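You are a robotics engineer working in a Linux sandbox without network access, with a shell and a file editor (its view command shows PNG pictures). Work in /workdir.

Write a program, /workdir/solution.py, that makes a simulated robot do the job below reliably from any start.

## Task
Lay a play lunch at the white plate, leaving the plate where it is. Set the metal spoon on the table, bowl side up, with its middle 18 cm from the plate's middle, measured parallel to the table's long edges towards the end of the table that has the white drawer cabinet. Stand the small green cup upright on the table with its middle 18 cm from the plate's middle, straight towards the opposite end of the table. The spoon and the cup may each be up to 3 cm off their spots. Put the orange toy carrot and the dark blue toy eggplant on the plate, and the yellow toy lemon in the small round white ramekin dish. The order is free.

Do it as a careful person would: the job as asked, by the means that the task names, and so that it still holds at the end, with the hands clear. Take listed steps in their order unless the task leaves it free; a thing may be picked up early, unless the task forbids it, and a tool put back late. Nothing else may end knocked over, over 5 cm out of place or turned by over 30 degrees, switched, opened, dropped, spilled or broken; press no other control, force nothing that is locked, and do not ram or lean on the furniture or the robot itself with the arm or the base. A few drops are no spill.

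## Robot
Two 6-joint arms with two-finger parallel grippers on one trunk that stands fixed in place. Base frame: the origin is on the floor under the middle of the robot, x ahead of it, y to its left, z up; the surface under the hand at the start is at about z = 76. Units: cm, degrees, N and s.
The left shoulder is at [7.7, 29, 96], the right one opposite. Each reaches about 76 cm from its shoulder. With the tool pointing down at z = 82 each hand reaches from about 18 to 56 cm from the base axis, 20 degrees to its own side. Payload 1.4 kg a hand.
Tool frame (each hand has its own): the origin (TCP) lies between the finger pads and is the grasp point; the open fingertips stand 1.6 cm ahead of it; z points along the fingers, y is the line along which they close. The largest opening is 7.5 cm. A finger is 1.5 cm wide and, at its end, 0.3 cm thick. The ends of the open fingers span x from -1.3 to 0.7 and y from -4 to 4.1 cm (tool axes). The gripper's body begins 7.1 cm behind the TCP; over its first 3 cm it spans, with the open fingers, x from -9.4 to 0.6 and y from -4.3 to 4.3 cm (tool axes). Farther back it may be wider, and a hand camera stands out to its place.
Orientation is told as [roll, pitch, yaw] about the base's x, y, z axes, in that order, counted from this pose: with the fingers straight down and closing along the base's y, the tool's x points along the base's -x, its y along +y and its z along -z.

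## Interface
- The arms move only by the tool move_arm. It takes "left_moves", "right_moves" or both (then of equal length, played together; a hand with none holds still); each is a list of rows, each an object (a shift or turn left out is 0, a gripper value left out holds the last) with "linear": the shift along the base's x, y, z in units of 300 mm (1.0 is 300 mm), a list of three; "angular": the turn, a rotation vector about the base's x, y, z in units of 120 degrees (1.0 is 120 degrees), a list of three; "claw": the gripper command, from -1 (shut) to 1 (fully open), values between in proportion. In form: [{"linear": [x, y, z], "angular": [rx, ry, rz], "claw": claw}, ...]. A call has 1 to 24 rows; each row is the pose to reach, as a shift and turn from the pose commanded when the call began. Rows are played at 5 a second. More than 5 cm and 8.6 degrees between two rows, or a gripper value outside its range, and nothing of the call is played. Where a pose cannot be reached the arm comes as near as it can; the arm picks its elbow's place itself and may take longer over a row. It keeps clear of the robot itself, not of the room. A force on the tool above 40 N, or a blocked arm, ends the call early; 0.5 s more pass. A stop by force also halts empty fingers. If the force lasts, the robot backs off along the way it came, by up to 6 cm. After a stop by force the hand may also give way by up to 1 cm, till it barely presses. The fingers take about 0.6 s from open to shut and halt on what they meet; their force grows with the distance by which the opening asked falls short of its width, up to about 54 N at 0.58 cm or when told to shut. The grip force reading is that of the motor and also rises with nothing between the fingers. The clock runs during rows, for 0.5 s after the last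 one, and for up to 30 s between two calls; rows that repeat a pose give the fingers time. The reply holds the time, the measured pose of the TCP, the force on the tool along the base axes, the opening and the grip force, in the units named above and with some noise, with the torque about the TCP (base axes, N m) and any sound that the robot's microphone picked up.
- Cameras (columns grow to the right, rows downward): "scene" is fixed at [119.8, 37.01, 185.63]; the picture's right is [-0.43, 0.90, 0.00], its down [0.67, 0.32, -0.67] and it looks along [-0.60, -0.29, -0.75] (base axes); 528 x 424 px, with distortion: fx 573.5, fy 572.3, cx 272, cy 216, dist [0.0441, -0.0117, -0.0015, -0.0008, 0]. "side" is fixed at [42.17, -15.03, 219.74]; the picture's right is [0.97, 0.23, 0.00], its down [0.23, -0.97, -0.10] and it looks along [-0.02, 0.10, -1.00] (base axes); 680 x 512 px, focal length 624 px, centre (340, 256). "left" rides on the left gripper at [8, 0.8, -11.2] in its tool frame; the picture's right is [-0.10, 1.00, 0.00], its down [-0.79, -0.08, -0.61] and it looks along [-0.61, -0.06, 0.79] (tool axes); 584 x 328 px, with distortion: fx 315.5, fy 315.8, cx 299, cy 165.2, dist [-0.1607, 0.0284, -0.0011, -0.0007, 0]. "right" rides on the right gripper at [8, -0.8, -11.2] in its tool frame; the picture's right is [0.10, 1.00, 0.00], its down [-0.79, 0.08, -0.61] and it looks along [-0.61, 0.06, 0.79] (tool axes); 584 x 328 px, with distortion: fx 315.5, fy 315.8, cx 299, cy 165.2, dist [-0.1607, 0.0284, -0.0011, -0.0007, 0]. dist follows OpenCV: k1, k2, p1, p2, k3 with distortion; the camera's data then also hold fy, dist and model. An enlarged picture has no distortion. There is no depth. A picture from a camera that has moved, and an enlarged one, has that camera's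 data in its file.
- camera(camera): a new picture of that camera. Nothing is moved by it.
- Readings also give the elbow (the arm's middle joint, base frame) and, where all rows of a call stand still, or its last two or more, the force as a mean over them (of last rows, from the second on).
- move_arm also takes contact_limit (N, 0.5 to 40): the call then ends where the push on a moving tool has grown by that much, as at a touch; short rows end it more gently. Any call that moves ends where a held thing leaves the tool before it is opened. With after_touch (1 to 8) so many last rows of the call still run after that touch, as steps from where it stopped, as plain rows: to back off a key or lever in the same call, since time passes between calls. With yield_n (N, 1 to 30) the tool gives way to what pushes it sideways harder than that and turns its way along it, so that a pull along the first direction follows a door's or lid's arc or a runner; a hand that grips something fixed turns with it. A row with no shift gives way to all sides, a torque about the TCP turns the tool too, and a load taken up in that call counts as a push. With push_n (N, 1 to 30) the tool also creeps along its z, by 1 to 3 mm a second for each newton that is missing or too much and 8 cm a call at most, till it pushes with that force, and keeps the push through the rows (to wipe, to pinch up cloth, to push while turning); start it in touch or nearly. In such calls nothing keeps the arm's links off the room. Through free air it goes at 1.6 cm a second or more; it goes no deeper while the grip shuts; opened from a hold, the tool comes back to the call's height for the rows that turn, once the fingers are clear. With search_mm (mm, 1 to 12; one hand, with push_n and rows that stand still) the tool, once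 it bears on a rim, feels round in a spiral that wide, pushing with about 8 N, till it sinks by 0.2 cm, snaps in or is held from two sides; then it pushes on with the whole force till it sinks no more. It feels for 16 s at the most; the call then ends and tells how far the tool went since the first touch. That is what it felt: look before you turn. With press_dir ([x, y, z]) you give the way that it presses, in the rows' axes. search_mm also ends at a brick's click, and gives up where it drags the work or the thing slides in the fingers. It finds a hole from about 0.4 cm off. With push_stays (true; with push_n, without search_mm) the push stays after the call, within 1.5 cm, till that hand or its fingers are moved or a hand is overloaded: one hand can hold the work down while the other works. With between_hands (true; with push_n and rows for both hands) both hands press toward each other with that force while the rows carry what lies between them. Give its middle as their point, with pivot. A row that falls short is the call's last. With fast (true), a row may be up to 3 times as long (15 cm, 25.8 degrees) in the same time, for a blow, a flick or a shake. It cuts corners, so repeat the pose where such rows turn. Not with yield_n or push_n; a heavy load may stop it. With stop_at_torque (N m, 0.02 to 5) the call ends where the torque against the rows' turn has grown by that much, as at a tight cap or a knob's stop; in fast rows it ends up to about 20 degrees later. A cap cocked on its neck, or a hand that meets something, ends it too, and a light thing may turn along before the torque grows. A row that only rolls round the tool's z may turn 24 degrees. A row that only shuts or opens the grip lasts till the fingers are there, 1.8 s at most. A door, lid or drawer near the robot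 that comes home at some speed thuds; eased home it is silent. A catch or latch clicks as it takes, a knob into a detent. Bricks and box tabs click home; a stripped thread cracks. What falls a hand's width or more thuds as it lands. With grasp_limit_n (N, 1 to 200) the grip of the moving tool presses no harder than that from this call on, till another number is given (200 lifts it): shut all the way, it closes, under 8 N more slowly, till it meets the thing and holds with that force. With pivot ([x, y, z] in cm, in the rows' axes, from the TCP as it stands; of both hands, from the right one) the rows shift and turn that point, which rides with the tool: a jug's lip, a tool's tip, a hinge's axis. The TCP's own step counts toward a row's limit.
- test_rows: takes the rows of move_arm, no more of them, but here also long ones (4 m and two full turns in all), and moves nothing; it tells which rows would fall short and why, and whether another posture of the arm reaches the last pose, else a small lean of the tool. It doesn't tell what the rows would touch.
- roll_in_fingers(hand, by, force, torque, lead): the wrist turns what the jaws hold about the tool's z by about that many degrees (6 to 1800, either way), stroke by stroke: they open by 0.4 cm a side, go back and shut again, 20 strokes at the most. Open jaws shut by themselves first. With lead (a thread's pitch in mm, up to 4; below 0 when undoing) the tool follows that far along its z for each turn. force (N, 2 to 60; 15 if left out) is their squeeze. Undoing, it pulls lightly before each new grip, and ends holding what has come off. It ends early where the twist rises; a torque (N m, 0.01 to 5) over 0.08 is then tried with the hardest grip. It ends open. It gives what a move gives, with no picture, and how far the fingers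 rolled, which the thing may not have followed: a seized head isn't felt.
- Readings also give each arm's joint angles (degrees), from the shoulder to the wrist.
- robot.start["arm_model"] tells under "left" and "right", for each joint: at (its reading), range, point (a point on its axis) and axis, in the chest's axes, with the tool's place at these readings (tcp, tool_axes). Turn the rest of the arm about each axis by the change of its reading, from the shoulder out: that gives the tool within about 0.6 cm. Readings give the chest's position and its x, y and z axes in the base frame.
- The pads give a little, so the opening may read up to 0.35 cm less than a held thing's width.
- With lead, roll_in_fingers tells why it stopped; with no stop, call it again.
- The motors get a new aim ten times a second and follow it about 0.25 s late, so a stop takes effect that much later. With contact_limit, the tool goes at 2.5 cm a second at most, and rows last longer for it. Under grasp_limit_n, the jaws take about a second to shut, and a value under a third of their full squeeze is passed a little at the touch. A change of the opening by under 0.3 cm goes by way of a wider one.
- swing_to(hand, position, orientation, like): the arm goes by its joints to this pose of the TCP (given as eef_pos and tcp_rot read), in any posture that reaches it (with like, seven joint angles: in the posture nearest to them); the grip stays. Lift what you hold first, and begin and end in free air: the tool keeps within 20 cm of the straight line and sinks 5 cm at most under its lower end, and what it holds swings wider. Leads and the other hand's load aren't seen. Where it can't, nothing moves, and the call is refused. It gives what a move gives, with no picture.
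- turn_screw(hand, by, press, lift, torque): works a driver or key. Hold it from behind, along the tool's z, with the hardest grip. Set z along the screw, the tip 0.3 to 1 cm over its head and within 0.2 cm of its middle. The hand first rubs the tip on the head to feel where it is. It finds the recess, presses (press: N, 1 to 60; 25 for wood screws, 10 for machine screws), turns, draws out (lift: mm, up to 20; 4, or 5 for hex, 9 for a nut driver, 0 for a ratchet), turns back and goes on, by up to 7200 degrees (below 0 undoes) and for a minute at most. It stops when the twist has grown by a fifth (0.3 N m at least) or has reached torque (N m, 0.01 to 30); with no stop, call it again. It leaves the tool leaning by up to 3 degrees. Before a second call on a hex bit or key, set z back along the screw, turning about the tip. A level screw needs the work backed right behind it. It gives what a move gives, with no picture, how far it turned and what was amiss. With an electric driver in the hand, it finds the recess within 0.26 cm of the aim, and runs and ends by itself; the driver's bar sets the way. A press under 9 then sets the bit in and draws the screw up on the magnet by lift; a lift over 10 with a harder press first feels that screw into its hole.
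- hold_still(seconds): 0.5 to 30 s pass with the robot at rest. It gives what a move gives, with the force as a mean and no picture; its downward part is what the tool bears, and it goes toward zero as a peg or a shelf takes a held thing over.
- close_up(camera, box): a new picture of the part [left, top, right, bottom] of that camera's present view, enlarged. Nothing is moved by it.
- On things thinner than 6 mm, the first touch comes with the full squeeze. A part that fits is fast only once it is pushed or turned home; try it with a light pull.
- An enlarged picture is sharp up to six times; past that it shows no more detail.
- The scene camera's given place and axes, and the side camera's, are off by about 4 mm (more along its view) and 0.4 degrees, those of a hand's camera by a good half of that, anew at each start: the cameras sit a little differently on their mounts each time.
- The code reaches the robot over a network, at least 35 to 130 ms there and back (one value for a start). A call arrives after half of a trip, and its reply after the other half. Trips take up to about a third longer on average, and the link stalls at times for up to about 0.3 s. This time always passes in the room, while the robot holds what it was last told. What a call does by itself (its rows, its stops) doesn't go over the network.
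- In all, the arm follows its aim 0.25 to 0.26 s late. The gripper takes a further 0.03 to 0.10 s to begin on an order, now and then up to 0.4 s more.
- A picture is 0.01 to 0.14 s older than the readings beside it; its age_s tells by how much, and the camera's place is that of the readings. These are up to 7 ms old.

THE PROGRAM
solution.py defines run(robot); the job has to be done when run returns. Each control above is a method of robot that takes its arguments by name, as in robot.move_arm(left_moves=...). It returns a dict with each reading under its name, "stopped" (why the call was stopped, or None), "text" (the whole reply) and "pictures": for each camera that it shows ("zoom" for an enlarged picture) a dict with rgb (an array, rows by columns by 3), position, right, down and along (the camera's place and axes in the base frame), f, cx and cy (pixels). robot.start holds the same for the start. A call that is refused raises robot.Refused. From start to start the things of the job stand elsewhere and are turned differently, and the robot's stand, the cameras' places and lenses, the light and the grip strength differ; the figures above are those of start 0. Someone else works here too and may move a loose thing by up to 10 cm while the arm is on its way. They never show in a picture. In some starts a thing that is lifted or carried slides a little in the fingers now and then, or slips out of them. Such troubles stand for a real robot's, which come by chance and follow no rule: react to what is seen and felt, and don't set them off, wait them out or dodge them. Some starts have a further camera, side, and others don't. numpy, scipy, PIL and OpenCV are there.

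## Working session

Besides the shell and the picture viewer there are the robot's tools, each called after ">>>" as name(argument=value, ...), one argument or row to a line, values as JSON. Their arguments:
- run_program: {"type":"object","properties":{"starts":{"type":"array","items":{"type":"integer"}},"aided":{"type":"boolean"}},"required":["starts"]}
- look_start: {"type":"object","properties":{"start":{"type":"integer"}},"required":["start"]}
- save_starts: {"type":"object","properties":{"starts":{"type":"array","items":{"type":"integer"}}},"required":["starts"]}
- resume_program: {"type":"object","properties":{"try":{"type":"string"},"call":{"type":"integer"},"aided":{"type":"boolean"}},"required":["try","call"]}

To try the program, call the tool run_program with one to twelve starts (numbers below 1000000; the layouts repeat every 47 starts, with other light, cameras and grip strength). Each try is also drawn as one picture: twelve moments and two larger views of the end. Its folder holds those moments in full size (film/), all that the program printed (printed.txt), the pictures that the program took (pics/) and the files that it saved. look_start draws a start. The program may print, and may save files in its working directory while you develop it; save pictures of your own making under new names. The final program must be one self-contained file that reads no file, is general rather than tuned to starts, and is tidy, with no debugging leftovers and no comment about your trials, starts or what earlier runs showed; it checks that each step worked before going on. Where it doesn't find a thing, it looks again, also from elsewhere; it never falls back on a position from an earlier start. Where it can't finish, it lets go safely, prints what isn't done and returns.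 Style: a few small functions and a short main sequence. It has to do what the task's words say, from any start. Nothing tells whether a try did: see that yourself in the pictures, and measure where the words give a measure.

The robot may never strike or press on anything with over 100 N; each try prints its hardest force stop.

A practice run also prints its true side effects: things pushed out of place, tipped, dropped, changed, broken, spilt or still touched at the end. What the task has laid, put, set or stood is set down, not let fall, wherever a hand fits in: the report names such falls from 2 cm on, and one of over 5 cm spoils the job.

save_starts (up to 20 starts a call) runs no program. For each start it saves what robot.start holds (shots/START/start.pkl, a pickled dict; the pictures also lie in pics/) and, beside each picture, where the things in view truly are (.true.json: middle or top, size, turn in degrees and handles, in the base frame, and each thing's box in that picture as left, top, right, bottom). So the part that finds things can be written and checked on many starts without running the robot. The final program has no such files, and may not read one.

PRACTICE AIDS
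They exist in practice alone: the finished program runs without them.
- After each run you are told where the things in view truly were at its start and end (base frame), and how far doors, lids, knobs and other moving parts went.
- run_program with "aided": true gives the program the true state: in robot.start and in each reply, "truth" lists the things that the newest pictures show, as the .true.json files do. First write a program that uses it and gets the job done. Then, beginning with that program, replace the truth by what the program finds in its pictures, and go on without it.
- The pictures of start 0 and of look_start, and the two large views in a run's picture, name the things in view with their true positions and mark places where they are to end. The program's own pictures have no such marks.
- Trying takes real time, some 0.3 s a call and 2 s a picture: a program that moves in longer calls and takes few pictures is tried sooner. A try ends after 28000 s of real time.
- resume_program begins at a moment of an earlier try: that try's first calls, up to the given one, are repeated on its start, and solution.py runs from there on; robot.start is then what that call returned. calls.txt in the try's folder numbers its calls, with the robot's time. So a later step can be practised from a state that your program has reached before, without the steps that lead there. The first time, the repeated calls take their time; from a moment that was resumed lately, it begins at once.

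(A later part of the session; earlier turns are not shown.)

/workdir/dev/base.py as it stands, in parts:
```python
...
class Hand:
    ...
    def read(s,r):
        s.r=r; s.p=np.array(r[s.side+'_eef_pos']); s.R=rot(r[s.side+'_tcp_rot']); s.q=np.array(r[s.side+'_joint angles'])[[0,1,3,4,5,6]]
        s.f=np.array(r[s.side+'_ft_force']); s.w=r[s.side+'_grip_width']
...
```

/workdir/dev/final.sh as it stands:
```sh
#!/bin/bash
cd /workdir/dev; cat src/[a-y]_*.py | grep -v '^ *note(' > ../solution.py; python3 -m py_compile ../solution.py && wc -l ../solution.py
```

View /workdir/runs/024_start111882/film.png

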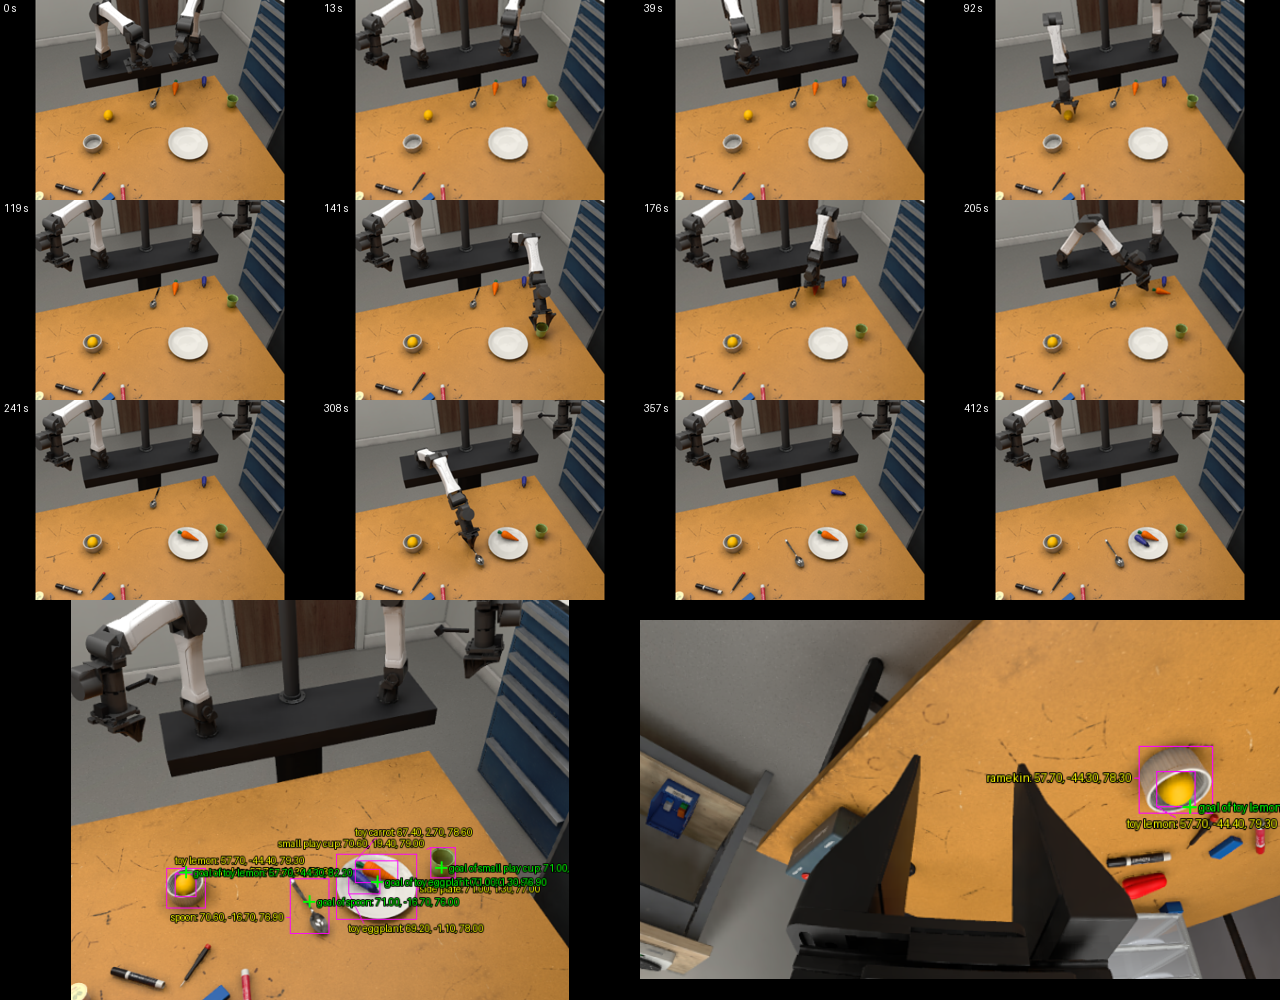

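```bash
cd /workdir/dev; rm -rf src_024; cp -r src src_024; ./final.sh; awk 'length>120{print FILENAME": "FNR}' ../solution.py; python3 -m pyflakes ../solution.py 2>&1 | head; grep -n "note\b\|note(\|truth\|open(\|pickle\|debug\|TODO" ../solution.py; python3 - <<'E'
import re,ast
s=open('/workdir/solution.py').read()
t=ast.parse(s)
names=set()
for n in ast.walk(t):
    if isinstance(n,(ast.FunctionDef,ast.ClassDef)): names.add(n.name)
    if isinstance(n,ast.Name) and isinstance(n.ctx,ast.Store): names.add(n.id)
    if isinstance(n,ast.Attribute) and isinstance(n.ctx,ast.Store): names.add(n.attr)
    if isinstance(n,ast.arg): names.add(n.arg)
    if isinstance(n,ast.alias): names.add(n.asname or n.name)
print([n for n in names if len(re.findall(r'\b'+n+r'\b',s))<2])
E
cat src/c_vision.py
```

```text
1272 ../solution.py
python3.13: No module named pyflakes
[]


# ---------------------------------------------------------------- pictures

# An error vector holds a camera's shift and turn on its mount (6) and, for a hand's camera,
# the offsets of the arm's joints (6) and the shift of the arm's base (3).
NO_ERROR = np.zeros(15)


def colour_masks(rgb):
    """Which pixels may belong to what. Colours are taken relative to the table's own."""
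    image = cv2.GaussianBlur(rgb.astype(np.float32), (0, 0), 0.7)
    hue, saturation, value = cv2.split(cv2.cvtColor(image, cv2.COLOR_RGB2HSV))
    woody = (abs(hue - 33) < 9) & (abs(saturation - 0.63) < 0.24) & (value > 0.45 * np.percentile(value, 90))
    wood = np.median(image[woody], 0) if woody.sum() > 300 else np.percentile(value, 90) * np.array([1, 0.7, 0.35])
    image, wood = image + 0.03 * wood[1], wood + 0.03 * wood[1]
    r, light, b = cv2.split(np.log(image / wood))
    # The wood's sheen varies with the view, so blueness is scaled to put plain grey at 0.68.
    plain = np.log(wood[1] / wood[2])
    red, blue = r - light, np.interp(b - light, (-5, 0, plain, plain + 5), (-5, 0, 0.68, 5.68))
    grey = (abs(red + 0.42) < 0.18) & (abs(blue - 0.62) < 0.33)
    shade = np.minimum(light, 0)
    leaf = (red < -0.8) & (blue < 0.8)
    masks = {
        "table": (abs(red) < 0.14) & (abs(blue) < 0.45) & (light > -0.55),
        "plate": grey & (light > -0.15),
        "ramekin": grey & (light > -0.1),
        "ramekin's inside": grey & (light > -0.8),
        "cabinet": grey & (light > -0.3),
        "cup": (red < -0.2) & (red > -1.15) & (blue < np.minimum(0.33, -0.85 * red - 0.12)) & (light < 0.4),
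        "lemon": (blue < -0.7 + 0.4 * np.maximum(shade, -0.8)) & (red > -0.45) & (red < 0.12 - 0.35 * shade),
        "carrot": (red > 0.27) & (blue < np.minimum(r, 0) - 0.2) | leaf,
        "eggplant": (blue > 1.05 + 0.2 * np.minimum(light + 0.5, 0)) & (red > -0.8) & (b > -1.2),
        "spoon": (red < -0.11) & (red > -0.7) & (blue > 0.05) & (blue < 1.2) | (light < -1.3) & (red < 0.1),
    }
    return {name: mask.astype(np.uint8) for name, mask in masks.items()}


def grown(mask, pixels):
    return (cv2.distanceTransform(1 - mask, cv2.DIST_L2, 3) <= pixels).astype(np.uint8)


def contours(mask):
    return [c[:, 0] for c in cv2.findContours(mask, cv2.RETR_EXTERNAL, cv2.CHAIN_APPROX_NONE)[0]]


def beyond_hull(mask):
    """All that lies outside the convex hull of a mask's larger pieces."""
    pieces = contours(cv2.morphologyEx(mask, cv2.MORPH_OPEN, np.ones((3, 3))))
    areas = [cv2.contourArea(piece) for piece in pieces]
    beyond = np.ones_like(mask)
    if pieces:
        large = [piece for piece, area in zip(pieces, areas) if area >= 0.03 * max(areas)]
        cv2.fillConvexPoly(beyond, cv2.convexHull(np.vstack(large)), 0)
    return beyond


def outside_by(points, polygon):
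    """Signed distance of points from a convex polygon."""
    side = np.roll(polygon, -1, 0) - polygon
    normal = side[:, ::-1] * (1, -1) / (np.linalg.norm(side, axis=1, keepdims=True) + 1e-9)
    return (points @ normal.T - (polygon * normal).sum(1)).max(1)


class View:
    """A picture, freed of distortion, with the pose of its camera."""

    def __init__(self, camera, picture, arm=None):
        self.camera, self.arm = camera, arm
        self.lens = np.array([[picture["f"], 0, picture["cx"] - 0.5],
                              [0, picture.get("fy", picture["f"]), picture["cy"] - 0.5], [0, 0, 1]])
        distortion = np.array(picture.get("dist", np.zeros(5)), float)
        self.masks = colour_masks(cv2.undistort(picture["rgb"], self.lens, distortion))
        filled = cv2.undistort(np.full(picture["rgb"].shape[:2], 255, np.uint8), self.lens, distortion)
        self.hidden = np.pad(filled[1:-1, 1:-1] < 255, 1, constant_values=True).astype(np.uint8)
        self.off_table = beyond_hull(self.masks["table"])
        self.told = arm.camera if arm else camera_pose(picture)
        self.joints = arm.joints if arm else None
        self.pose = self.corrected_pose(NO_ERROR)
        if arm:
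            self.hide(gripper_parts(arm.width), arm.pose, 7)

    def corrected_pose(self, error):
        pose = self.told @ nudge(error[:6])
        return shift(*error[12:]) @ self.arm.forward(self.joints + error[6:12]) @ pose if self.arm else pose

    def project(self, points):
        local = (points - self.pose[:3, 3]) @ self.pose[:3, :3]
        return (local[:, :2] / np.maximum(local[:, 2:], 0.5)) * self.lens.diagonal()[:2] + self.lens[:2, 2]

    def on_level(self, pixels, z):
        """Where the rays of these pixels meet a height; rays near the horizon end far away."""
        rays = np.c_[pixels, np.ones(len(pixels))] @ np.linalg.inv(self.lens).T @ self.pose[:3, :3].T
        return self.pose[:3, 3] + rays * (z - self.pose[2, 3]) / np.minimum(rays[:, 2:], -0.01)

    def sample(self, mask, points):
        """A mask's values at points in the room; 0 outside the picture."""
        x, y = np.round(self.project(points)).astype(int).T
        return np.pad(mask, 1)[np.clip(y + 1, 0, mask.shape[0] + 1), np.clip(x + 1, 0, mask.shape[1] + 1)] > 0

    def depth(self, points):
        return (points - self.pose[:3, 3]) @ self.pose[:3, 2]

    def scale(self, pose):
        """Pixels per cm at a pose."""
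        return self.lens[0, 0] / max(self.depth(pose[:3, 3]), 5.0)

    def outlines(self, parts, pose):
        pixels = [self.project(placed(pose, part)) for part in parts]
        return [p[cv2.convexHull(p.astype(np.float32), returnPoints=False)[:, 0]] for p in pixels]

    def cover(self, parts, pose):
        """The mask of convex parts at a pose."""
        mask = np.zeros_like(self.hidden)
        for outline in self.outlines(parts, pose):
            cv2.fillConvexPoly(mask, np.round(np.clip(outline, -2e4, 2e4) * 8).astype(np.int32), 1, shift=3)
        return mask

    def hide(self, parts, pose, pixels):
        """Disregard what these parts cover, and so many pixels round it."""
        ahead = [part for part in parts if self.depth(placed(pose, part)).min() > 1]
        self.hidden |= grown(self.cover(ahead, pose), pixels)

    def bare_share(self, kind, pose):
        """How much of the place where a thing should be shows bare table."""
        cover = self.cover(SHAPES[kind].parts, pose)
        return (cover & self.masks["table"]).sum() / max(cover.sum(), 1)


class Sighting(namedtuple("Sighting", "pose support visible")):
    """visible: the share of a thing's outline that is in view; support: how much of that the picture bears out."""

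    @property
    def clarity(self):
        return self.support * self.visible


# How far a fit may shift (x, y, z) and turn (about x, y, z) a thing, and how far round it the edges are sought.
ON_TABLE = np.array([3, 3, 0.02, 0.1, 0.1, 60])
ROUGHLY_ON_TABLE = np.array([4, 4, 2, 0.1, 0.1, 60])
NEARLY_ON_TABLE = np.array([2, 2, 0.2, 0.1, 0.1, 60])
WIDE_BANDS = (2.5, 1.2, 0.7)


def edge_points(mask, kind, blocked):
    """Points on the outer edge of a thing's mask, without those where something hides it."""
    pieces = contours(mask)
    largest = max(map(len, pieces), default=0)
    pieces = [piece for piece in pieces if len(piece) > max(8, 0.12 * largest)]
    if not pieces:
        return np.zeros((0, 2), int)
    points = np.vstack(pieces)
    if kind != "spoon":
        points = points[outside_by(points, cv2.convexHull(points)[:, 0]) > -2]
    return points[blocked[points[:, 1], points[:, 0]] == 0]


def outline_step(view, kind, pose, step, freedom, edge, noise):
    """The shift and turn (6) and the swelling in pixels (1) that lay a thing's outline on edge points."""
    def misfit(step):
        outlines = view.outlines(SHAPES[kind].parts, pose @ nudge(step[:6]))
        gap = (np.min([outside_by(edge, outline) for outline in outlines], 0) + 0.5 - step[6]) / noise
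        robust = np.sign(gap) * np.sqrt(np.log1p(gap ** 2))
        return np.r_[robust * np.sqrt(60 / len(edge)), step[:6] / freedom, step[6] / 0.3]

    sizes = np.r_[np.minimum(freedom, (1, 1, 1, 10, 10, 10)), 0.3]
    return least_squares(misfit, step, x_scale=sizes, method="lm", ftol=1e-4, max_nfev=250).x


def judged(view, kind, pose, mask, blocked):
    """The sighting of a thing at a pose, going by a mask's edges."""
    cover = view.cover(SHAPES[kind].parts, pose)
    if not cover.any():
        return Sighting(pose, 0.0, 0.0)
    x, y = np.vstack(contours(cover)).T
    rim = cv2.drawContours(np.zeros_like(mask), [piece[:, None] for piece in contours(mask)], -1, 1)
    near, free = grown(rim, 1.2 + 0.2 * view.scale(pose))[y, x], blocked[y, x] == 0
    return Sighting(pose, float(near[free].sum() / max(free.sum(), 15)), float(free.mean()))


def fit(view, kind, pose, freedom, hidden, bands=WIDE_BANDS):
    """Move a thing's outline onto the edges of its colour, seeking them in ever narrower bands round it."""
    hidden = view.hidden | hidden
    blocked, step = grown(hidden, 2), np.zeros(7)
    for band in bands:
        scale = view.scale(pose @ nudge(step[:6]))
        zone = grown(view.cover(SHAPES[kind].parts, pose @ nudge(step[:6])), band * scale + 1)
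        mask = view.masks[kind] & zone & (1 - hidden)
        edge = edge_points(mask, kind, blocked | grown(1 - zone, 1.5))
        if len(edge) < 12:
            return Sighting(pose, 0.0, 0.0)
        step = outline_step(view, kind, pose, step, freedom, edge[::len(edge) // 120 + 1], 0.6 + 0.1 * band * scale)
    return judged(view, kind, pose @ nudge(step[:6]), mask, blocked)


def candidates(view, kind, plausible, freedom, hidden):
    """Sightings at all blobs of a thing's colour and size that lie at a plausible place."""
    shape, mask = SHAPES[kind], view.masks.get(kind + "'s inside", view.masks[kind]) & (1 - (view.hidden | hidden))
    core_x, core_z, radius = shape.core
    found = []
    for piece in contours(mask):
        if len(piece) < 16:
            continue
        outline = cv2.convexHull(piece) if kind == "ramekin" else piece[:, None]
        blob = cv2.drawContours(np.zeros_like(mask), [outline], -1, 1, -1)
        _, depth, _, pixel = cv2.minMaxLoc(cv2.distanceTransform(blob, cv2.DIST_L2, 3))
        x, y, _ = view.on_level([pixel], TABLE_Z + core_z)[0]
        core = shift(x, y, TABLE_Z)
        if not (plausible(core) and 0.4 < depth / view.scale(core) / radius < 1.5):
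            continue
        guesses = core @ turn("z", np.arange(0, 1 if shape.round else 360, 10)) @ shift(x=-core_x)
        covers = [view.cover(shape.parts, guess) for guess in guesses]
        best = guesses[np.argmax([(cover & mask).sum() - 0.4 * cover.sum() for cover in covers])]
        both_ways = [best, best @ turn("z", 180)] if kind in VEGETABLES else [best]
        fits = [fit(view, kind, guess, freedom, hidden) for guess in both_ways]
        found.append(max(fits, key=lambda sighting: sighting.support))
    return found
```

>>> run_program(
  starts=[34,35,36,37,38,39,40,41,42,43,44,45],
)

```text
start 34: the program ran to its end; ended at 267 s after 210 calls; force stops 0; side effects: none; picture: runs/025_start34/film.png
truly, at the start (base frame, cm): spoon middle [30.5, -15.9, 76.9], turned -30.0 degrees; work table top [80.0, -25.0, 76.0], turned -90.0 degrees; small play cup middle [39.2, 15.1, 79.0], turned 4.0 degrees; toy carrot middle [30.3, 6.1, 78.0], turned 67.0 degrees; side plate middle [54.6, 6.0, 77.0], turned -90.0 degrees; toy eggplant middle [25.5, 28.2, 77.6], turned -61.0 degrees; toy lemon middle [22.8, -36.2, 78.5], turned -32.0 degrees; ramekin middle [39.2, -35.1, 78.3], turned -41.0 degrees
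truly, at the end (base frame, cm): spoon middle [54.5, -12.1, 76.9], turned 0.0 degrees; work table top [80.0, -25.0, 76.0], turned -90.0 degrees; small play cup middle [54.3, 23.7, 79.0], turned 10.0 degrees; toy carrot middle [54.8, 8.7, 78.6], turned 170.0 degrees; side plate middle [54.6, 6.0, 77.0], turned -90.0 degrees; toy eggplant middle [52.6, 3.6, 78.2], turned -40.0 degrees; toy lemon middle [39.3, -35.1, 79.3], turned -21.0 degrees; ramekin middle [39.2, -35.1, 78.3], turned -41.0 degrees; recorder power switch middle [27.9, -87.9, 82.4], turned to -11.0 degrees (shut -11.0, open 11.0)
truly, parts that move: recorder power switch turns from -11 (shut) to 11 (open) degrees: -11 at the start, -11 to -11 on the way, -11 at the end
The lunch is laid.

start 35: the program ran to its end; ended at 324 s after 257 calls; force stops 0; side effects: none; picture: runs/025_start35/film.png
truly, at the start (base frame, cm): spoon middle [49.0, -25.3, 76.9], turned -30.0 degrees; work table top [85.0, -30.0, 76.0], turned -90.0 degrees; small play cup middle [46.2, 29.4, 79.0], turned -41.0 degrees; toy carrot middle [29.8, -8.4, 78.0], turned -165.0 degrees; side plate middle [66.0, -3.7, 77.0], turned -90.0 degrees; toy eggplant middle [46.1, 15.1, 77.6], turned -138.0 degrees; toy lemon middle [29.6, -35.2, 78.5], turned 13.0 degrees; ramekin middle [44.5, -46.1, 78.3], turned 36.0 degrees
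truly, at the end (base frame, cm): spoon middle [65.9, -21.1, 76.9], turned 3.0 degrees; work table top [85.0, -30.0, 76.0], turned -90.0 degrees; small play cup middle [65.5, 14.3, 79.0], turned -54.0 degrees; toy carrot middle [65.2, -7.1, 78.6], turned -167.0 degrees; side plate middle [66.0, -3.7, 77.0], turned -90.0 degrees; toy eggplant middle [64.2, -0.7, 78.2], turned -151.0 degrees; toy lemon middle [44.7, -46.0, 79.3], turned -1.0 degrees; ramekin middle [44.5, -46.1, 78.3], turned 36.0 degrees
Setback: the spoon is not where it was
The lunch is laid.

start 36: the program ran to its end; ended at 283 s after 224 calls; force stops 0; side effects: none; picture: runs/025_start36/film.png
truly, at the start (base frame, cm): spoon middle [39.6, -14.6, 76.9], turned -30.0 degrees; work table top [85.0, -25.0, 76.0], turned -90.0 degrees; small play cup middle [34.8, 26.3, 79.0], turned 92.0 degrees; toy carrot middle [35.7, -3.9, 78.0], turned 1.0 degrees; side plate middle [64.3, 10.9, 77.0], turned -90.0 degrees; toy eggplant middle [30.2, 7.1, 77.6], turned 100.0 degrees; toy lemon middle [40.2, -26.7, 78.5], turned 126.0 degrees; ramekin middle [60.0, -34.2, 78.3], turned 159.0 degrees
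truly, at the end (base frame, cm): spoon middle [64.2, -7.1, 76.9], turned 11.0 degrees; work table top [85.0, -25.0, 76.0], turned -90.0 degrees; small play cup middle [64.0, 28.5, 79.0], turned 92.0 degrees; toy carrot middle [63.3, 13.5, 78.7], turned -8.0 degrees; side plate middle [64.3, 10.9, 77.0], turned -90.0 degrees; toy eggplant middle [61.8, 8.0, 78.2], turned 169.0 degrees; toy lemon middle [60.3, -34.0, 79.3], turned -178.0 degrees; ramekin middle [60.0, -34.3, 78.3], turned 159.0 degrees; recorder power switch middle [32.9, -87.9, 82.4], turned to -11.0 degrees (shut -11.0, open 11.0); memory stick middle [38.9, -87.9, 83.9], turned -90.0 degrees
truly, parts that move: recorder power switch turns from -11 (shut) to 11 (open) degrees: -11 at the start, -11 to -11 on the way, -11 at the end
The lunch is laid.

start 37: the program ran to its end; ended at 267 s after 217 calls; force stops 0; side effects: none; picture: runs/025_start37/film.png
truly, at the start (base frame, cm): spoon middle [32.4, -13.2, 76.9], turned -30.0 degrees; work table top [85.0, -25.0, 76.0], turned -90.0 degrees; small play cup middle [52.6, 34.7, 79.0], turned -91.0 degrees; toy carrot middle [35.8, 0.4, 78.0], turned 87.0 degrees; side plate middle [58.1, 11.8, 77.0], turned -90.0 degrees; toy eggplant middle [33.1, 28.5, 77.6], turned 101.0 degrees; toy lemon middle [36.3, -40.4, 78.5], turned 127.0 degrees; ramekin middle [59.6, -31.1, 78.3], turned -72.0 degrees
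truly, at the end (base frame, cm): spoon middle [57.9, -6.3, 76.9], turned 11.0 degrees; work table top [85.0, -25.0, 76.0], turned -90.0 degrees; small play cup middle [58.1, 29.7, 79.0], turned -99.0 degrees; toy carrot middle [57.5, 14.3, 78.6], turned 178.0 degrees; side plate middle [58.1, 11.8, 77.0], turned -90.0 degrees; toy eggplant middle [58.8, 8.5, 78.2], turned -169.0 degrees; toy lemon middle [59.6, -31.1, 79.3], turned 171.0 degrees; ramekin middle [59.6, -31.1, 78.3], turned -72.0 degrees; recorder power switch middle [32.9, -87.9, 82.4], turned to -11.0 degrees (shut -11.0, open 11.0)
truly, parts that move: recorder power switch turns from -11 (shut) to 11 (open) degrees: -11 at the start, -11 to -11 on the way, -11 at the end
The lunch is laid.

start 38: the program ran to its end; ended at 262 s after 224 calls; force stops 0; side effects: none; picture: runs/025_start38/film.png
truly, at the start (base frame, cm): spoon middle [47.7, -13.2, 76.9], turned -30.0 degrees; work table top [85.0, -20.0, 76.0], turned -90.0 degrees; small play cup middle [56.5, 39.0, 79.0], turned 41.0 degrees; toy carrot middle [37.5, 3.2, 78.0], turned 17.0 degrees; side plate middle [58.4, 10.1, 77.0], turned -90.0 degrees; toy eggplant middle [40.1, 25.9, 77.6], turned -158.0 degrees; toy lemon middle [40.6, -25.7, 78.5], turned 171.0 degrees; ramekin middle [49.8, -35.3, 78.3], turned 85.0 degrees; memory stick middle [38.9, -82.9, 83.9], turned -90.0 degrees
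truly, at the end (base frame, cm): spoon middle [58.3, -8.0, 76.9], turned 7.0 degrees; work table top [85.0, -20.0, 76.0], turned -90.0 degrees; small play cup middle [58.5, 28.0, 79.0], turned 25.0 degrees; toy carrot middle [59.1, 12.7, 78.6], turned -10.0 degrees; side plate middle [58.4, 10.1, 77.0], turned -90.0 degrees; toy eggplant middle [57.2, 7.1, 78.2], turned 160.0 degrees; toy lemon middle [49.7, -35.3, 79.3], turned -179.0 degrees; ramekin middle [49.8, -35.3, 78.3], turned 85.0 degrees; recorder power switch middle [32.9, -82.9, 82.4], turned to -11.0 degrees (shut -11.0, open 11.0)
truly, parts that move: recorder power switch turns from -11 (shut) to 11 (open) degrees: -11 at the start, -11 to -11 on the way, -11 at the end
The lunch is laid.

start 39: the program ran to its end; ended at 259 s after 202 calls; force stops 0; side effects: none; picture: runs/025_start39/film.png
truly, at the start (base frame, cm): spoon middle [27.8, -16.4, 76.9], turned -30.0 degrees; work table top [80.0, -25.0, 76.0], turned -90.0 degrees; small play cup middle [51.5, 34.5, 79.0], turned -67.0 degrees; toy carrot middle [37.9, 17.5, 78.0], turned 140.0 degrees; side plate middle [50.3, 0.7, 77.0], turned -90.0 degrees; toy eggplant middle [22.1, 17.1, 77.6], turned 63.0 degrees; toy lemon middle [41.6, -34.0, 78.5], turned -131.0 degrees; ramekin middle [52.8, -35.5, 78.3], turned -92.0 degrees
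truly, at the end (base frame, cm): spoon middle [50.1, -17.1, 76.9], turned 0.0 degrees; work table top [80.0, -25.0, 76.0], turned -90.0 degrees; small play cup middle [50.1, 18.9, 79.0], turned -85.0 degrees; toy carrot middle [47.9, -1.1, 78.6], turned 140.0 degrees; side plate middle [50.3, 0.7, 77.0], turned -90.0 degrees; toy eggplant middle [52.4, 3.1, 78.2], turned 134.0 degrees; toy lemon middle [52.7, -35.5, 79.3], turned 110.0 degrees; ramekin middle [52.8, -35.5, 78.3], turned -92.0 degrees; recorder power switch middle [27.9, -87.9, 82.4], turned to -11.0 degrees (shut -11.0, open 11.0); memory stick middle [33.9, -87.9, 83.9], turned -90.0 degrees
truly, parts that move: recorder power switch turns from -11 (shut) to 11 (open) degrees: -11 at the start, -11 to -11 on the way, -11 at the end
The lunch is laid.

start 40: the program ran to its end; ended at 260 s after 214 calls; force stops 0; side effects: none; picture: runs/025_start40/film.png
truly, at the start (base frame, cm): spoon middle [35.6, -11.6, 76.9], turned -30.0 degrees; work table top [85.0, -20.0, 76.0], turned -90.0 degrees; small play cup middle [47.1, 26.7, 79.0], turned 62.0 degrees; toy carrot middle [43.3, 6.2, 78.0], turned 9.0 degrees; side plate middle [62.7, 11.8, 77.0], turned -90.0 degrees; toy eggplant middle [33.4, 30.9, 77.6], turned 77.0 degrees; toy lemon middle [30.4, -31.1, 78.5], turned -111.0 degrees; ramekin middle [44.1, -37.2, 78.3], turned 59.0 degrees
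truly, at the end (base frame, cm): spoon middle [62.7, -6.1, 76.9], turned 10.0 degrees; work table top [85.0, -20.0, 76.0], turned -90.0 degrees; small play cup middle [62.6, 29.6, 79.0], turned 61.0 degrees; toy carrot middle [61.1, 8.9, 78.6], turned -31.0 degrees; side plate middle [62.7, 11.8, 77.0], turned -90.0 degrees; toy eggplant middle [61.2, 14.9, 78.2], turned -9.0 degrees; toy lemon middle [43.8, -37.2, 79.3], turned -170.0 degrees; ramekin middle [44.1, -37.2, 78.3], turned 59.0 degrees; recorder power switch middle [32.9, -82.9, 82.4], turned to -11.0 degrees (shut -11.0, open 11.0)
truly, parts that move: recorder power switch turns from -11 (shut) to 11 (open) degrees: -11 at the start, -11 to -11 on the way, -11 at the end
The lunch is laid.

start 41: the program ran to its end; ended at 271 s after 223 calls; force stops 0; side effects: none; picture: runs/025_start41/film.png
truly, at the start (base frame, cm): spoon middle [31.9, -7.2, 76.9], turned -30.0 degrees; work table top [85.0, -25.0, 76.0], turned -90.0 degrees; small play cup middle [53.7, 27.5, 79.0], turned 88.0 degrees; toy carrot middle [27.1, 14.0, 78.0], turned 90.0 degrees; side plate middle [62.0, 3.7, 77.0], turned -90.0 degrees; toy eggplant middle [35.1, 17.3, 77.6], turned -50.0 degrees; toy lemon middle [28.3, -35.0, 78.5], turned 17.0 degrees; ramekin middle [42.2, -30.5, 78.3], turned -122.0 degrees
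truly, at the end (base frame, cm): spoon middle [60.9, -13.9, 76.9], turned 9.0 degrees; work table top [85.0, -25.0, 76.0], turned -90.0 degrees; small play cup middle [61.9, 21.6, 79.0], turned 83.0 degrees; toy carrot middle [58.9, 1.9, 78.6], turned 150.0 degrees; side plate middle [62.0, 3.7, 77.0], turned -90.0 degrees; toy eggplant middle [62.2, 6.4, 78.2], turned -11.0 degrees; toy lemon middle [42.3, -30.5, 79.3], turned -1.0 degrees; ramekin middle [42.2, -30.5, 78.3], turned -122.0 degrees; recorder power switch middle [32.9, -87.9, 82.4], turned to -11.0 degrees (shut -11.0, open 11.0)
truly, parts that move: recorder power switch turns from -11 (shut) to 11 (open) degrees: -11 at the start, -11 to -11 on the way, -11 at the end
The lunch is laid.

start 42: the program ran to its end; ended at 280 s after 224 calls; force stops 0; side effects: none; picture: runs/025_start42/film.png
truly, at the start (base frame, cm): spoon middle [40.7, -3.5, 76.9], turned -30.0 degrees; work table top [90.0, -20.0, 76.0], turned -90.0 degrees; small play cup middle [51.6, 28.4, 79.0], turned 88.0 degrees; toy carrot middle [45.8, 13.4, 78.0], turned -9.0 degrees; side plate middle [72.1, 6.9, 77.0], turned -90.0 degrees; toy eggplant middle [36.2, 32.1, 77.6], turned 23.0 degrees; toy lemon middle [43.1, -22.9, 78.5], turned 163.0 degrees; ramekin middle [61.6, -36.2, 78.3], turned -47.0 degrees
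truly, at the end (base frame, cm): spoon middle [71.4, -11.3, 76.9], turned 10.0 degrees; work table top [90.0, -20.0, 76.0], turned -90.0 degrees; small play cup middle [72.2, 24.9, 79.0], turned 86.0 degrees; toy carrot middle [70.2, 4.2, 78.6], turned -30.0 degrees; side plate middle [72.1, 6.9, 77.0], turned -90.0 degrees; toy eggplant middle [70.6, 10.3, 78.2], turned -10.0 degrees; toy lemon middle [61.3, -36.0, 79.3], turned -169.0 degrees; ramekin middle [61.5, -36.3, 78.3], turned -47.0 degrees; recorder power switch middle [37.9, -82.9, 82.4], turned to -11.0 degrees (shut -11.0, open 11.0); memory stick middle [43.9, -82.9, 83.9], turned -90.0 degrees
truly, parts that move: recorder power switch turns from -11 (shut) to 11 (open) degrees: -11 at the start, -11 to -11 on the way, -11 at the end
The lunch is laid.

start 43: the program ran to its end; ended at 275 s after 213 calls; force stops 0; side effects: none; picture: runs/025_start43/film.png
truly, at the start (base frame, cm): spoon middle [53.0, -14.0, 76.9], turned -30.0 degrees; work table top [90.0, -25.0, 76.0], turned -90.0 degrees; small play cup middle [47.8, 29.8, 79.0], turned 134.0 degrees; toy carrot middle [45.2, 15.3, 78.0], turned -55.0 degrees; side plate middle [71.1, 11.1, 77.0], turned -90.0 degrees; toy eggplant middle [32.8, 25.4, 77.6], turned -41.0 degrees; toy lemon middle [40.0, -30.0, 78.5], turned 48.0 degrees; ramekin middle [66.1, -33.8, 78.3], turned 25.0 degrees
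truly, at the end (base frame, cm): spoon middle [71.1, -6.9, 76.9], turned 9.0 degrees; work table top [90.0, -25.0, 76.0], turned -90.0 degrees; small play cup middle [71.0, 29.2, 79.0], turned 136.0 degrees; toy carrot middle [70.7, 14.2, 78.6], turned 1.0 degrees; side plate middle [71.1, 11.1, 77.0], turned -90.0 degrees; toy eggplant middle [68.3, 8.7, 78.2], turned -21.0 degrees; toy lemon middle [66.3, -34.0, 79.3], turned -2.0 degrees; ramekin middle [66.0, -34.0, 78.3], turned 28.0 degrees
The lunch is laid.

start 44: the program ran to its end; ended at 257 s after 207 calls; force stops 0; side effects: none; picture: runs/025_start44/film.png
truly, at the start (base frame, cm): spoon middle [35.6, -20.1, 76.9], turned -30.0 degrees; work table top [85.0, -25.0, 76.0], turned -90.0 degrees; small play cup middle [52.1, 21.9, 79.0], turned 117.0 degrees; toy carrot middle [43.6, -0.4, 78.0], turned 121.0 degrees; side plate middle [66.9, -2.0, 77.0], turned -90.0 degrees; toy eggplant middle [36.5, 21.4, 77.6], turned -60.0 degrees; toy lemon middle [34.6, -39.6, 78.5], turned -55.0 degrees; ramekin middle [50.5, -39.2, 78.3], turned 128.0 degrees
truly, at the end (base frame, cm): spoon middle [66.7, -20.2, 76.9], turned 12.0 degrees; work table top [85.0, -25.0, 76.0], turned -90.0 degrees; small play cup middle [67.3, 16.3, 79.0], turned 121.0 degrees; toy carrot middle [66.3, 1.2, 78.6], turned 159.0 degrees; side plate middle [66.9, -2.0, 77.0], turned -90.0 degrees; toy eggplant middle [62.7, -4.3, 78.2], turned -42.0 degrees; toy lemon middle [50.4, -39.7, 79.3], turned 1.0 degrees; ramekin middle [50.4, -39.4, 78.3], turned 129.0 degrees; recorder power switch middle [32.9, -87.9, 82.4], turned to -11.0 degrees (shut -11.0, open 11.0)
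truly, parts that move: recorder power switch turns from -11 (shut) to 11 (open) degrees: -11 at the start, -11 to -11 on the way, -11 at the end
The lunch is laid.

start 45: the program ran to its end; ended at 262 s after 210 calls; force stops 0; side effects: none; picture: runs/025_start45/film.png
truly, at the start (base frame, cm): spoon middle [48.1, -17.7, 76.9], turned -30.0 degrees; work table top [90.0, -25.0, 76.0], turned -90.0 degrees; small play cup middle [58.8, 33.3, 79.0], turned 93.0 degrees; toy carrot middle [43.0, 0.7, 78.0], turned 118.0 degrees; side plate middle [71.3, 11.9, 77.0], turned -90.0 degrees; toy eggplant middle [36.7, 15.6, 77.6], turned 33.0 degrees; toy lemon middle [35.3, -33.1, 78.5], turned -138.0 degrees; ramekin middle [55.0, -42.5, 78.3], turned -104.0 degrees
truly, at the end (base frame, cm): spoon middle [71.2, -5.8, 76.9], turned 19.0 degrees; work table top [90.0, -25.0, 76.0], turned -90.0 degrees; small play cup middle [71.3, 30.0, 79.0], turned 87.0 degrees; toy carrot middle [69.7, 9.2, 78.6], turned 145.0 degrees; side plate middle [71.3, 11.9, 77.0], turned -90.0 degrees; toy eggplant middle [69.8, 16.1, 78.3], turned -27.0 degrees; toy lemon middle [54.8, -42.5, 79.3], turned 149.0 degrees; ramekin middle [54.9, -42.6, 78.3], turned -104.0 degrees
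The lunch is laid.
```

```bash
cd /workdir/dev; python3 - <<'E'
import numpy as np,cv2,glob
# start: plate at start, ramekin at start; end: spoon, cup, carrot, plate, eggplant, lemon, ramekin
D={34:[(54.6,6.0),(39.2,-35.1),(54.5,-12.1),(54.3,23.7),(54.8,8.7),(54.6,6.0),(52.6,3.6),(39.3,-35.1),(39.2,-35.1)],
35:[(66.0,-3.7),(44.5,-46.1),(65.9,-21.1),(65.5,14.3),(65.2,-7.1),(66.0,-3.7),(64.2,-0.7),(44.7,-46.0),(44.5,-46.1)],
36:[(64.3,10.9),(60.0,-34.2),(64.2,-7.1),(64.0,28.5),(63.3,13.5),(64.3,10.9),(61.8,8.0),(60.3,-34.0),(60.0,-34.3)],
37:[(58.1,11.8),(59.6,-31.1),(57.9,-6.3),(58.1,29.7),(57.5,14.3),(58.1,11.8),(58.8,8.5),(59.6,-31.1),(59.6,-31.1)],
38:[(58.4,10.1),(49.8,-35.3),(58.3,-8.0),(58.5,28.0),(59.1,12.7),(58.4,10.1),(57.2,7.1),(49.7,-35.3),(49.8,-35.3)],
39:[(50.3,0.7),(52.8,-35.5),(50.1,-17.1),(50.1,18.9),(47.9,-1.1),(50.3,0.7),(52.4,3.1),(52.7,-35.5),(52.8,-35.5)],
40:[(62.7,11.8),(44.1,-37.2),(62.7,-6.1),(62.6,29.6),(61.1,8.9),(62.7,11.8),(61.2,14.9),(43.8,-37.2),(44.1,-37.2)],
41:[(62.0,3.7),(42.2,-30.5),(60.9,-13.9),(61.9,21.6),(58.9,1.9),(62.0,3.7),(62.2,6.4),(42.3,-30.5),(42.2,-30.5)],
42:[(72.1,6.9),(61.6,-36.2),(71.4,-11.3),(72.2,24.9),(70.2,4.2),(72.1,6.9),(70.6,10.3),(61.3,-36.0),(61.5,-36.3)],
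43:[(71.1,11.1),(66.1,-33.8),(71.1,-6.9),(71.0,29.2),(70.7,14.2),(71.1,11.1),(68.3,8.7),(66.3,-34.0),(66.0,-34.0)],
44:[(66.9,-2.0),(50.5,-39.2),(66.7,-20.2),(67.3,16.3),(66.3,1.2),(66.9,-2.0),(62.7,-4.3),(50.4,-39.7),(50.4,-39.4)],
45:[(71.3,11.9),(55.0,-42.5),(71.2,-5.8),(71.3,30.0),(69.7,9.2),(71.3,11.9),(69.8,16.1),(54.8,-42.5),(54.9,-42.6)]}
n=np.linalg.norm
for s,v in D.items():
    p0,r0,sp,cu,ca,p,eg,le,r=map(np.array,v)
    print(s,'spoon %.1f cup %.1f carrot %.1f egg %.1f lemon %.1f plate moved %.1f ramekin moved %.1f'%(n(sp-p-(0,-18)),n(cu-p-(0,18)),n(ca-p),n(eg-p),n(le-r),n(p-p0),n(r-r0)))
E
ls ../runs/025_start34 ../runs/025_start34/film; ls ../runs/025_start34/pics | tail -12; cmp ../solution.py ../runs/025_start34/solution.py && echo same
```

```text
34 spoon 0.1 cup 0.4 carrot 2.7 egg 3.1 lemon 0.1 plate moved 0.0 ramekin moved 0.0
35 spoon 0.6 cup 0.5 carrot 3.5 egg 3.5 lemon 0.2 plate moved 0.0 ramekin moved 0.0
36 spoon 0.1 cup 0.5 carrot 2.8 egg 3.8 lemon 0.4 plate moved 0.0 ramekin moved 0.1
37 spoon 0.2 cup 0.1 carrot 2.6 egg 3.4 lemon 0.0 plate moved 0.0 ramekin moved 0.0
38 spoon 0.1 cup 0.1 carrot 2.7 egg 3.2 lemon 0.1 plate moved 0.0 ramekin moved 0.0
39 spoon 0.3 cup 0.3 carrot 3.0 egg 3.2 lemon 0.1 plate moved 0.0 ramekin moved 0.0
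40 spoon 0.1 cup 0.2 carrot 3.3 egg 3.4 lemon 0.3 plate moved 0.0 ramekin moved 0.0
41 spoon 1.2 cup 0.1 carrot 3.6 egg 2.7 lemon 0.1 plate moved 0.0 ramekin moved 0.0
42 spoon 0.7 cup 0.1 carrot 3.3 egg 3.7 lemon 0.4 plate moved 0.0 ramekin moved 0.1
43 spoon 0.0 cup 0.1 carrot 3.1 egg 3.7 lemon 0.3 plate moved 0.0 ramekin moved 0.2
44 spoon 0.3 cup 0.5 carrot 3.3 egg 4.8 lemon 0.3 plate moved 0.0 ramekin moved 0.2
45 spoon 0.3 cup 0.1 carrot 3.1 egg 4.5 lemon 0.1 plate moved 0.0 ramekin moved 0.1
../runs/025_start34:
calls.txt
film
film.png
pics
printed.txt
solution.py

../runs/025_start34/film:
00_0s.png
01_12s.png
02_31s.png
03_75s.png
04_92s.png
05_110s.png
06_128s.png
07_153s.png
08_173s.png
09_215s.png
10_243s.png
11_267s.png
231_zoom.json
231_zoom.png
232_zoom.json
232_zoom.png
233_zoom.json
233_zoom.png
234_zoom.json
234_zoom.png
235_zoom.json
235_zoom.png
236_zoom.json
236_zoom.png
same
```

```bash
cd /workdir/dev; python3 - <<'E'
import numpy as np,cv2,glob,json
# the last close-ups of each try: spoon, and the end views
T=[];S=[]
for s in range(34,46):
    f=cv2.imread(f'../runs/025_start{s}/film.png');im=cv2.imread(sorted(glob.glob(f'../runs/025_start{s}/film/*.png'))[-1])
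    im=cv2.resize(im,(480,385),interpolation=cv2.INTER_AREA);cv2.putText(im,str(s),(5,20),0,0.7,(0,255,255),2);T.append(im)
    z=cv2.imread(sorted(glob.glob(f'../runs/025_start{s}/pics/*_zoom.png'))[-1]);z=cv2.resize(z,(400,320),interpolation=cv2.INTER_AREA);cv2.putText(z,str(s),(5,20),0,0.7,(0,255,255),2);S.append(z)
cv2.imwrite('end025.png',np.vstack([np.hstack(T[i:i+4]) for i in (0,4,8)]))
cv2.imwrite('spoon025.png',np.vstack([np.hstack(S[i:i+4]) for i in (0,4,8)]))
E
```

```text
(no output)
```

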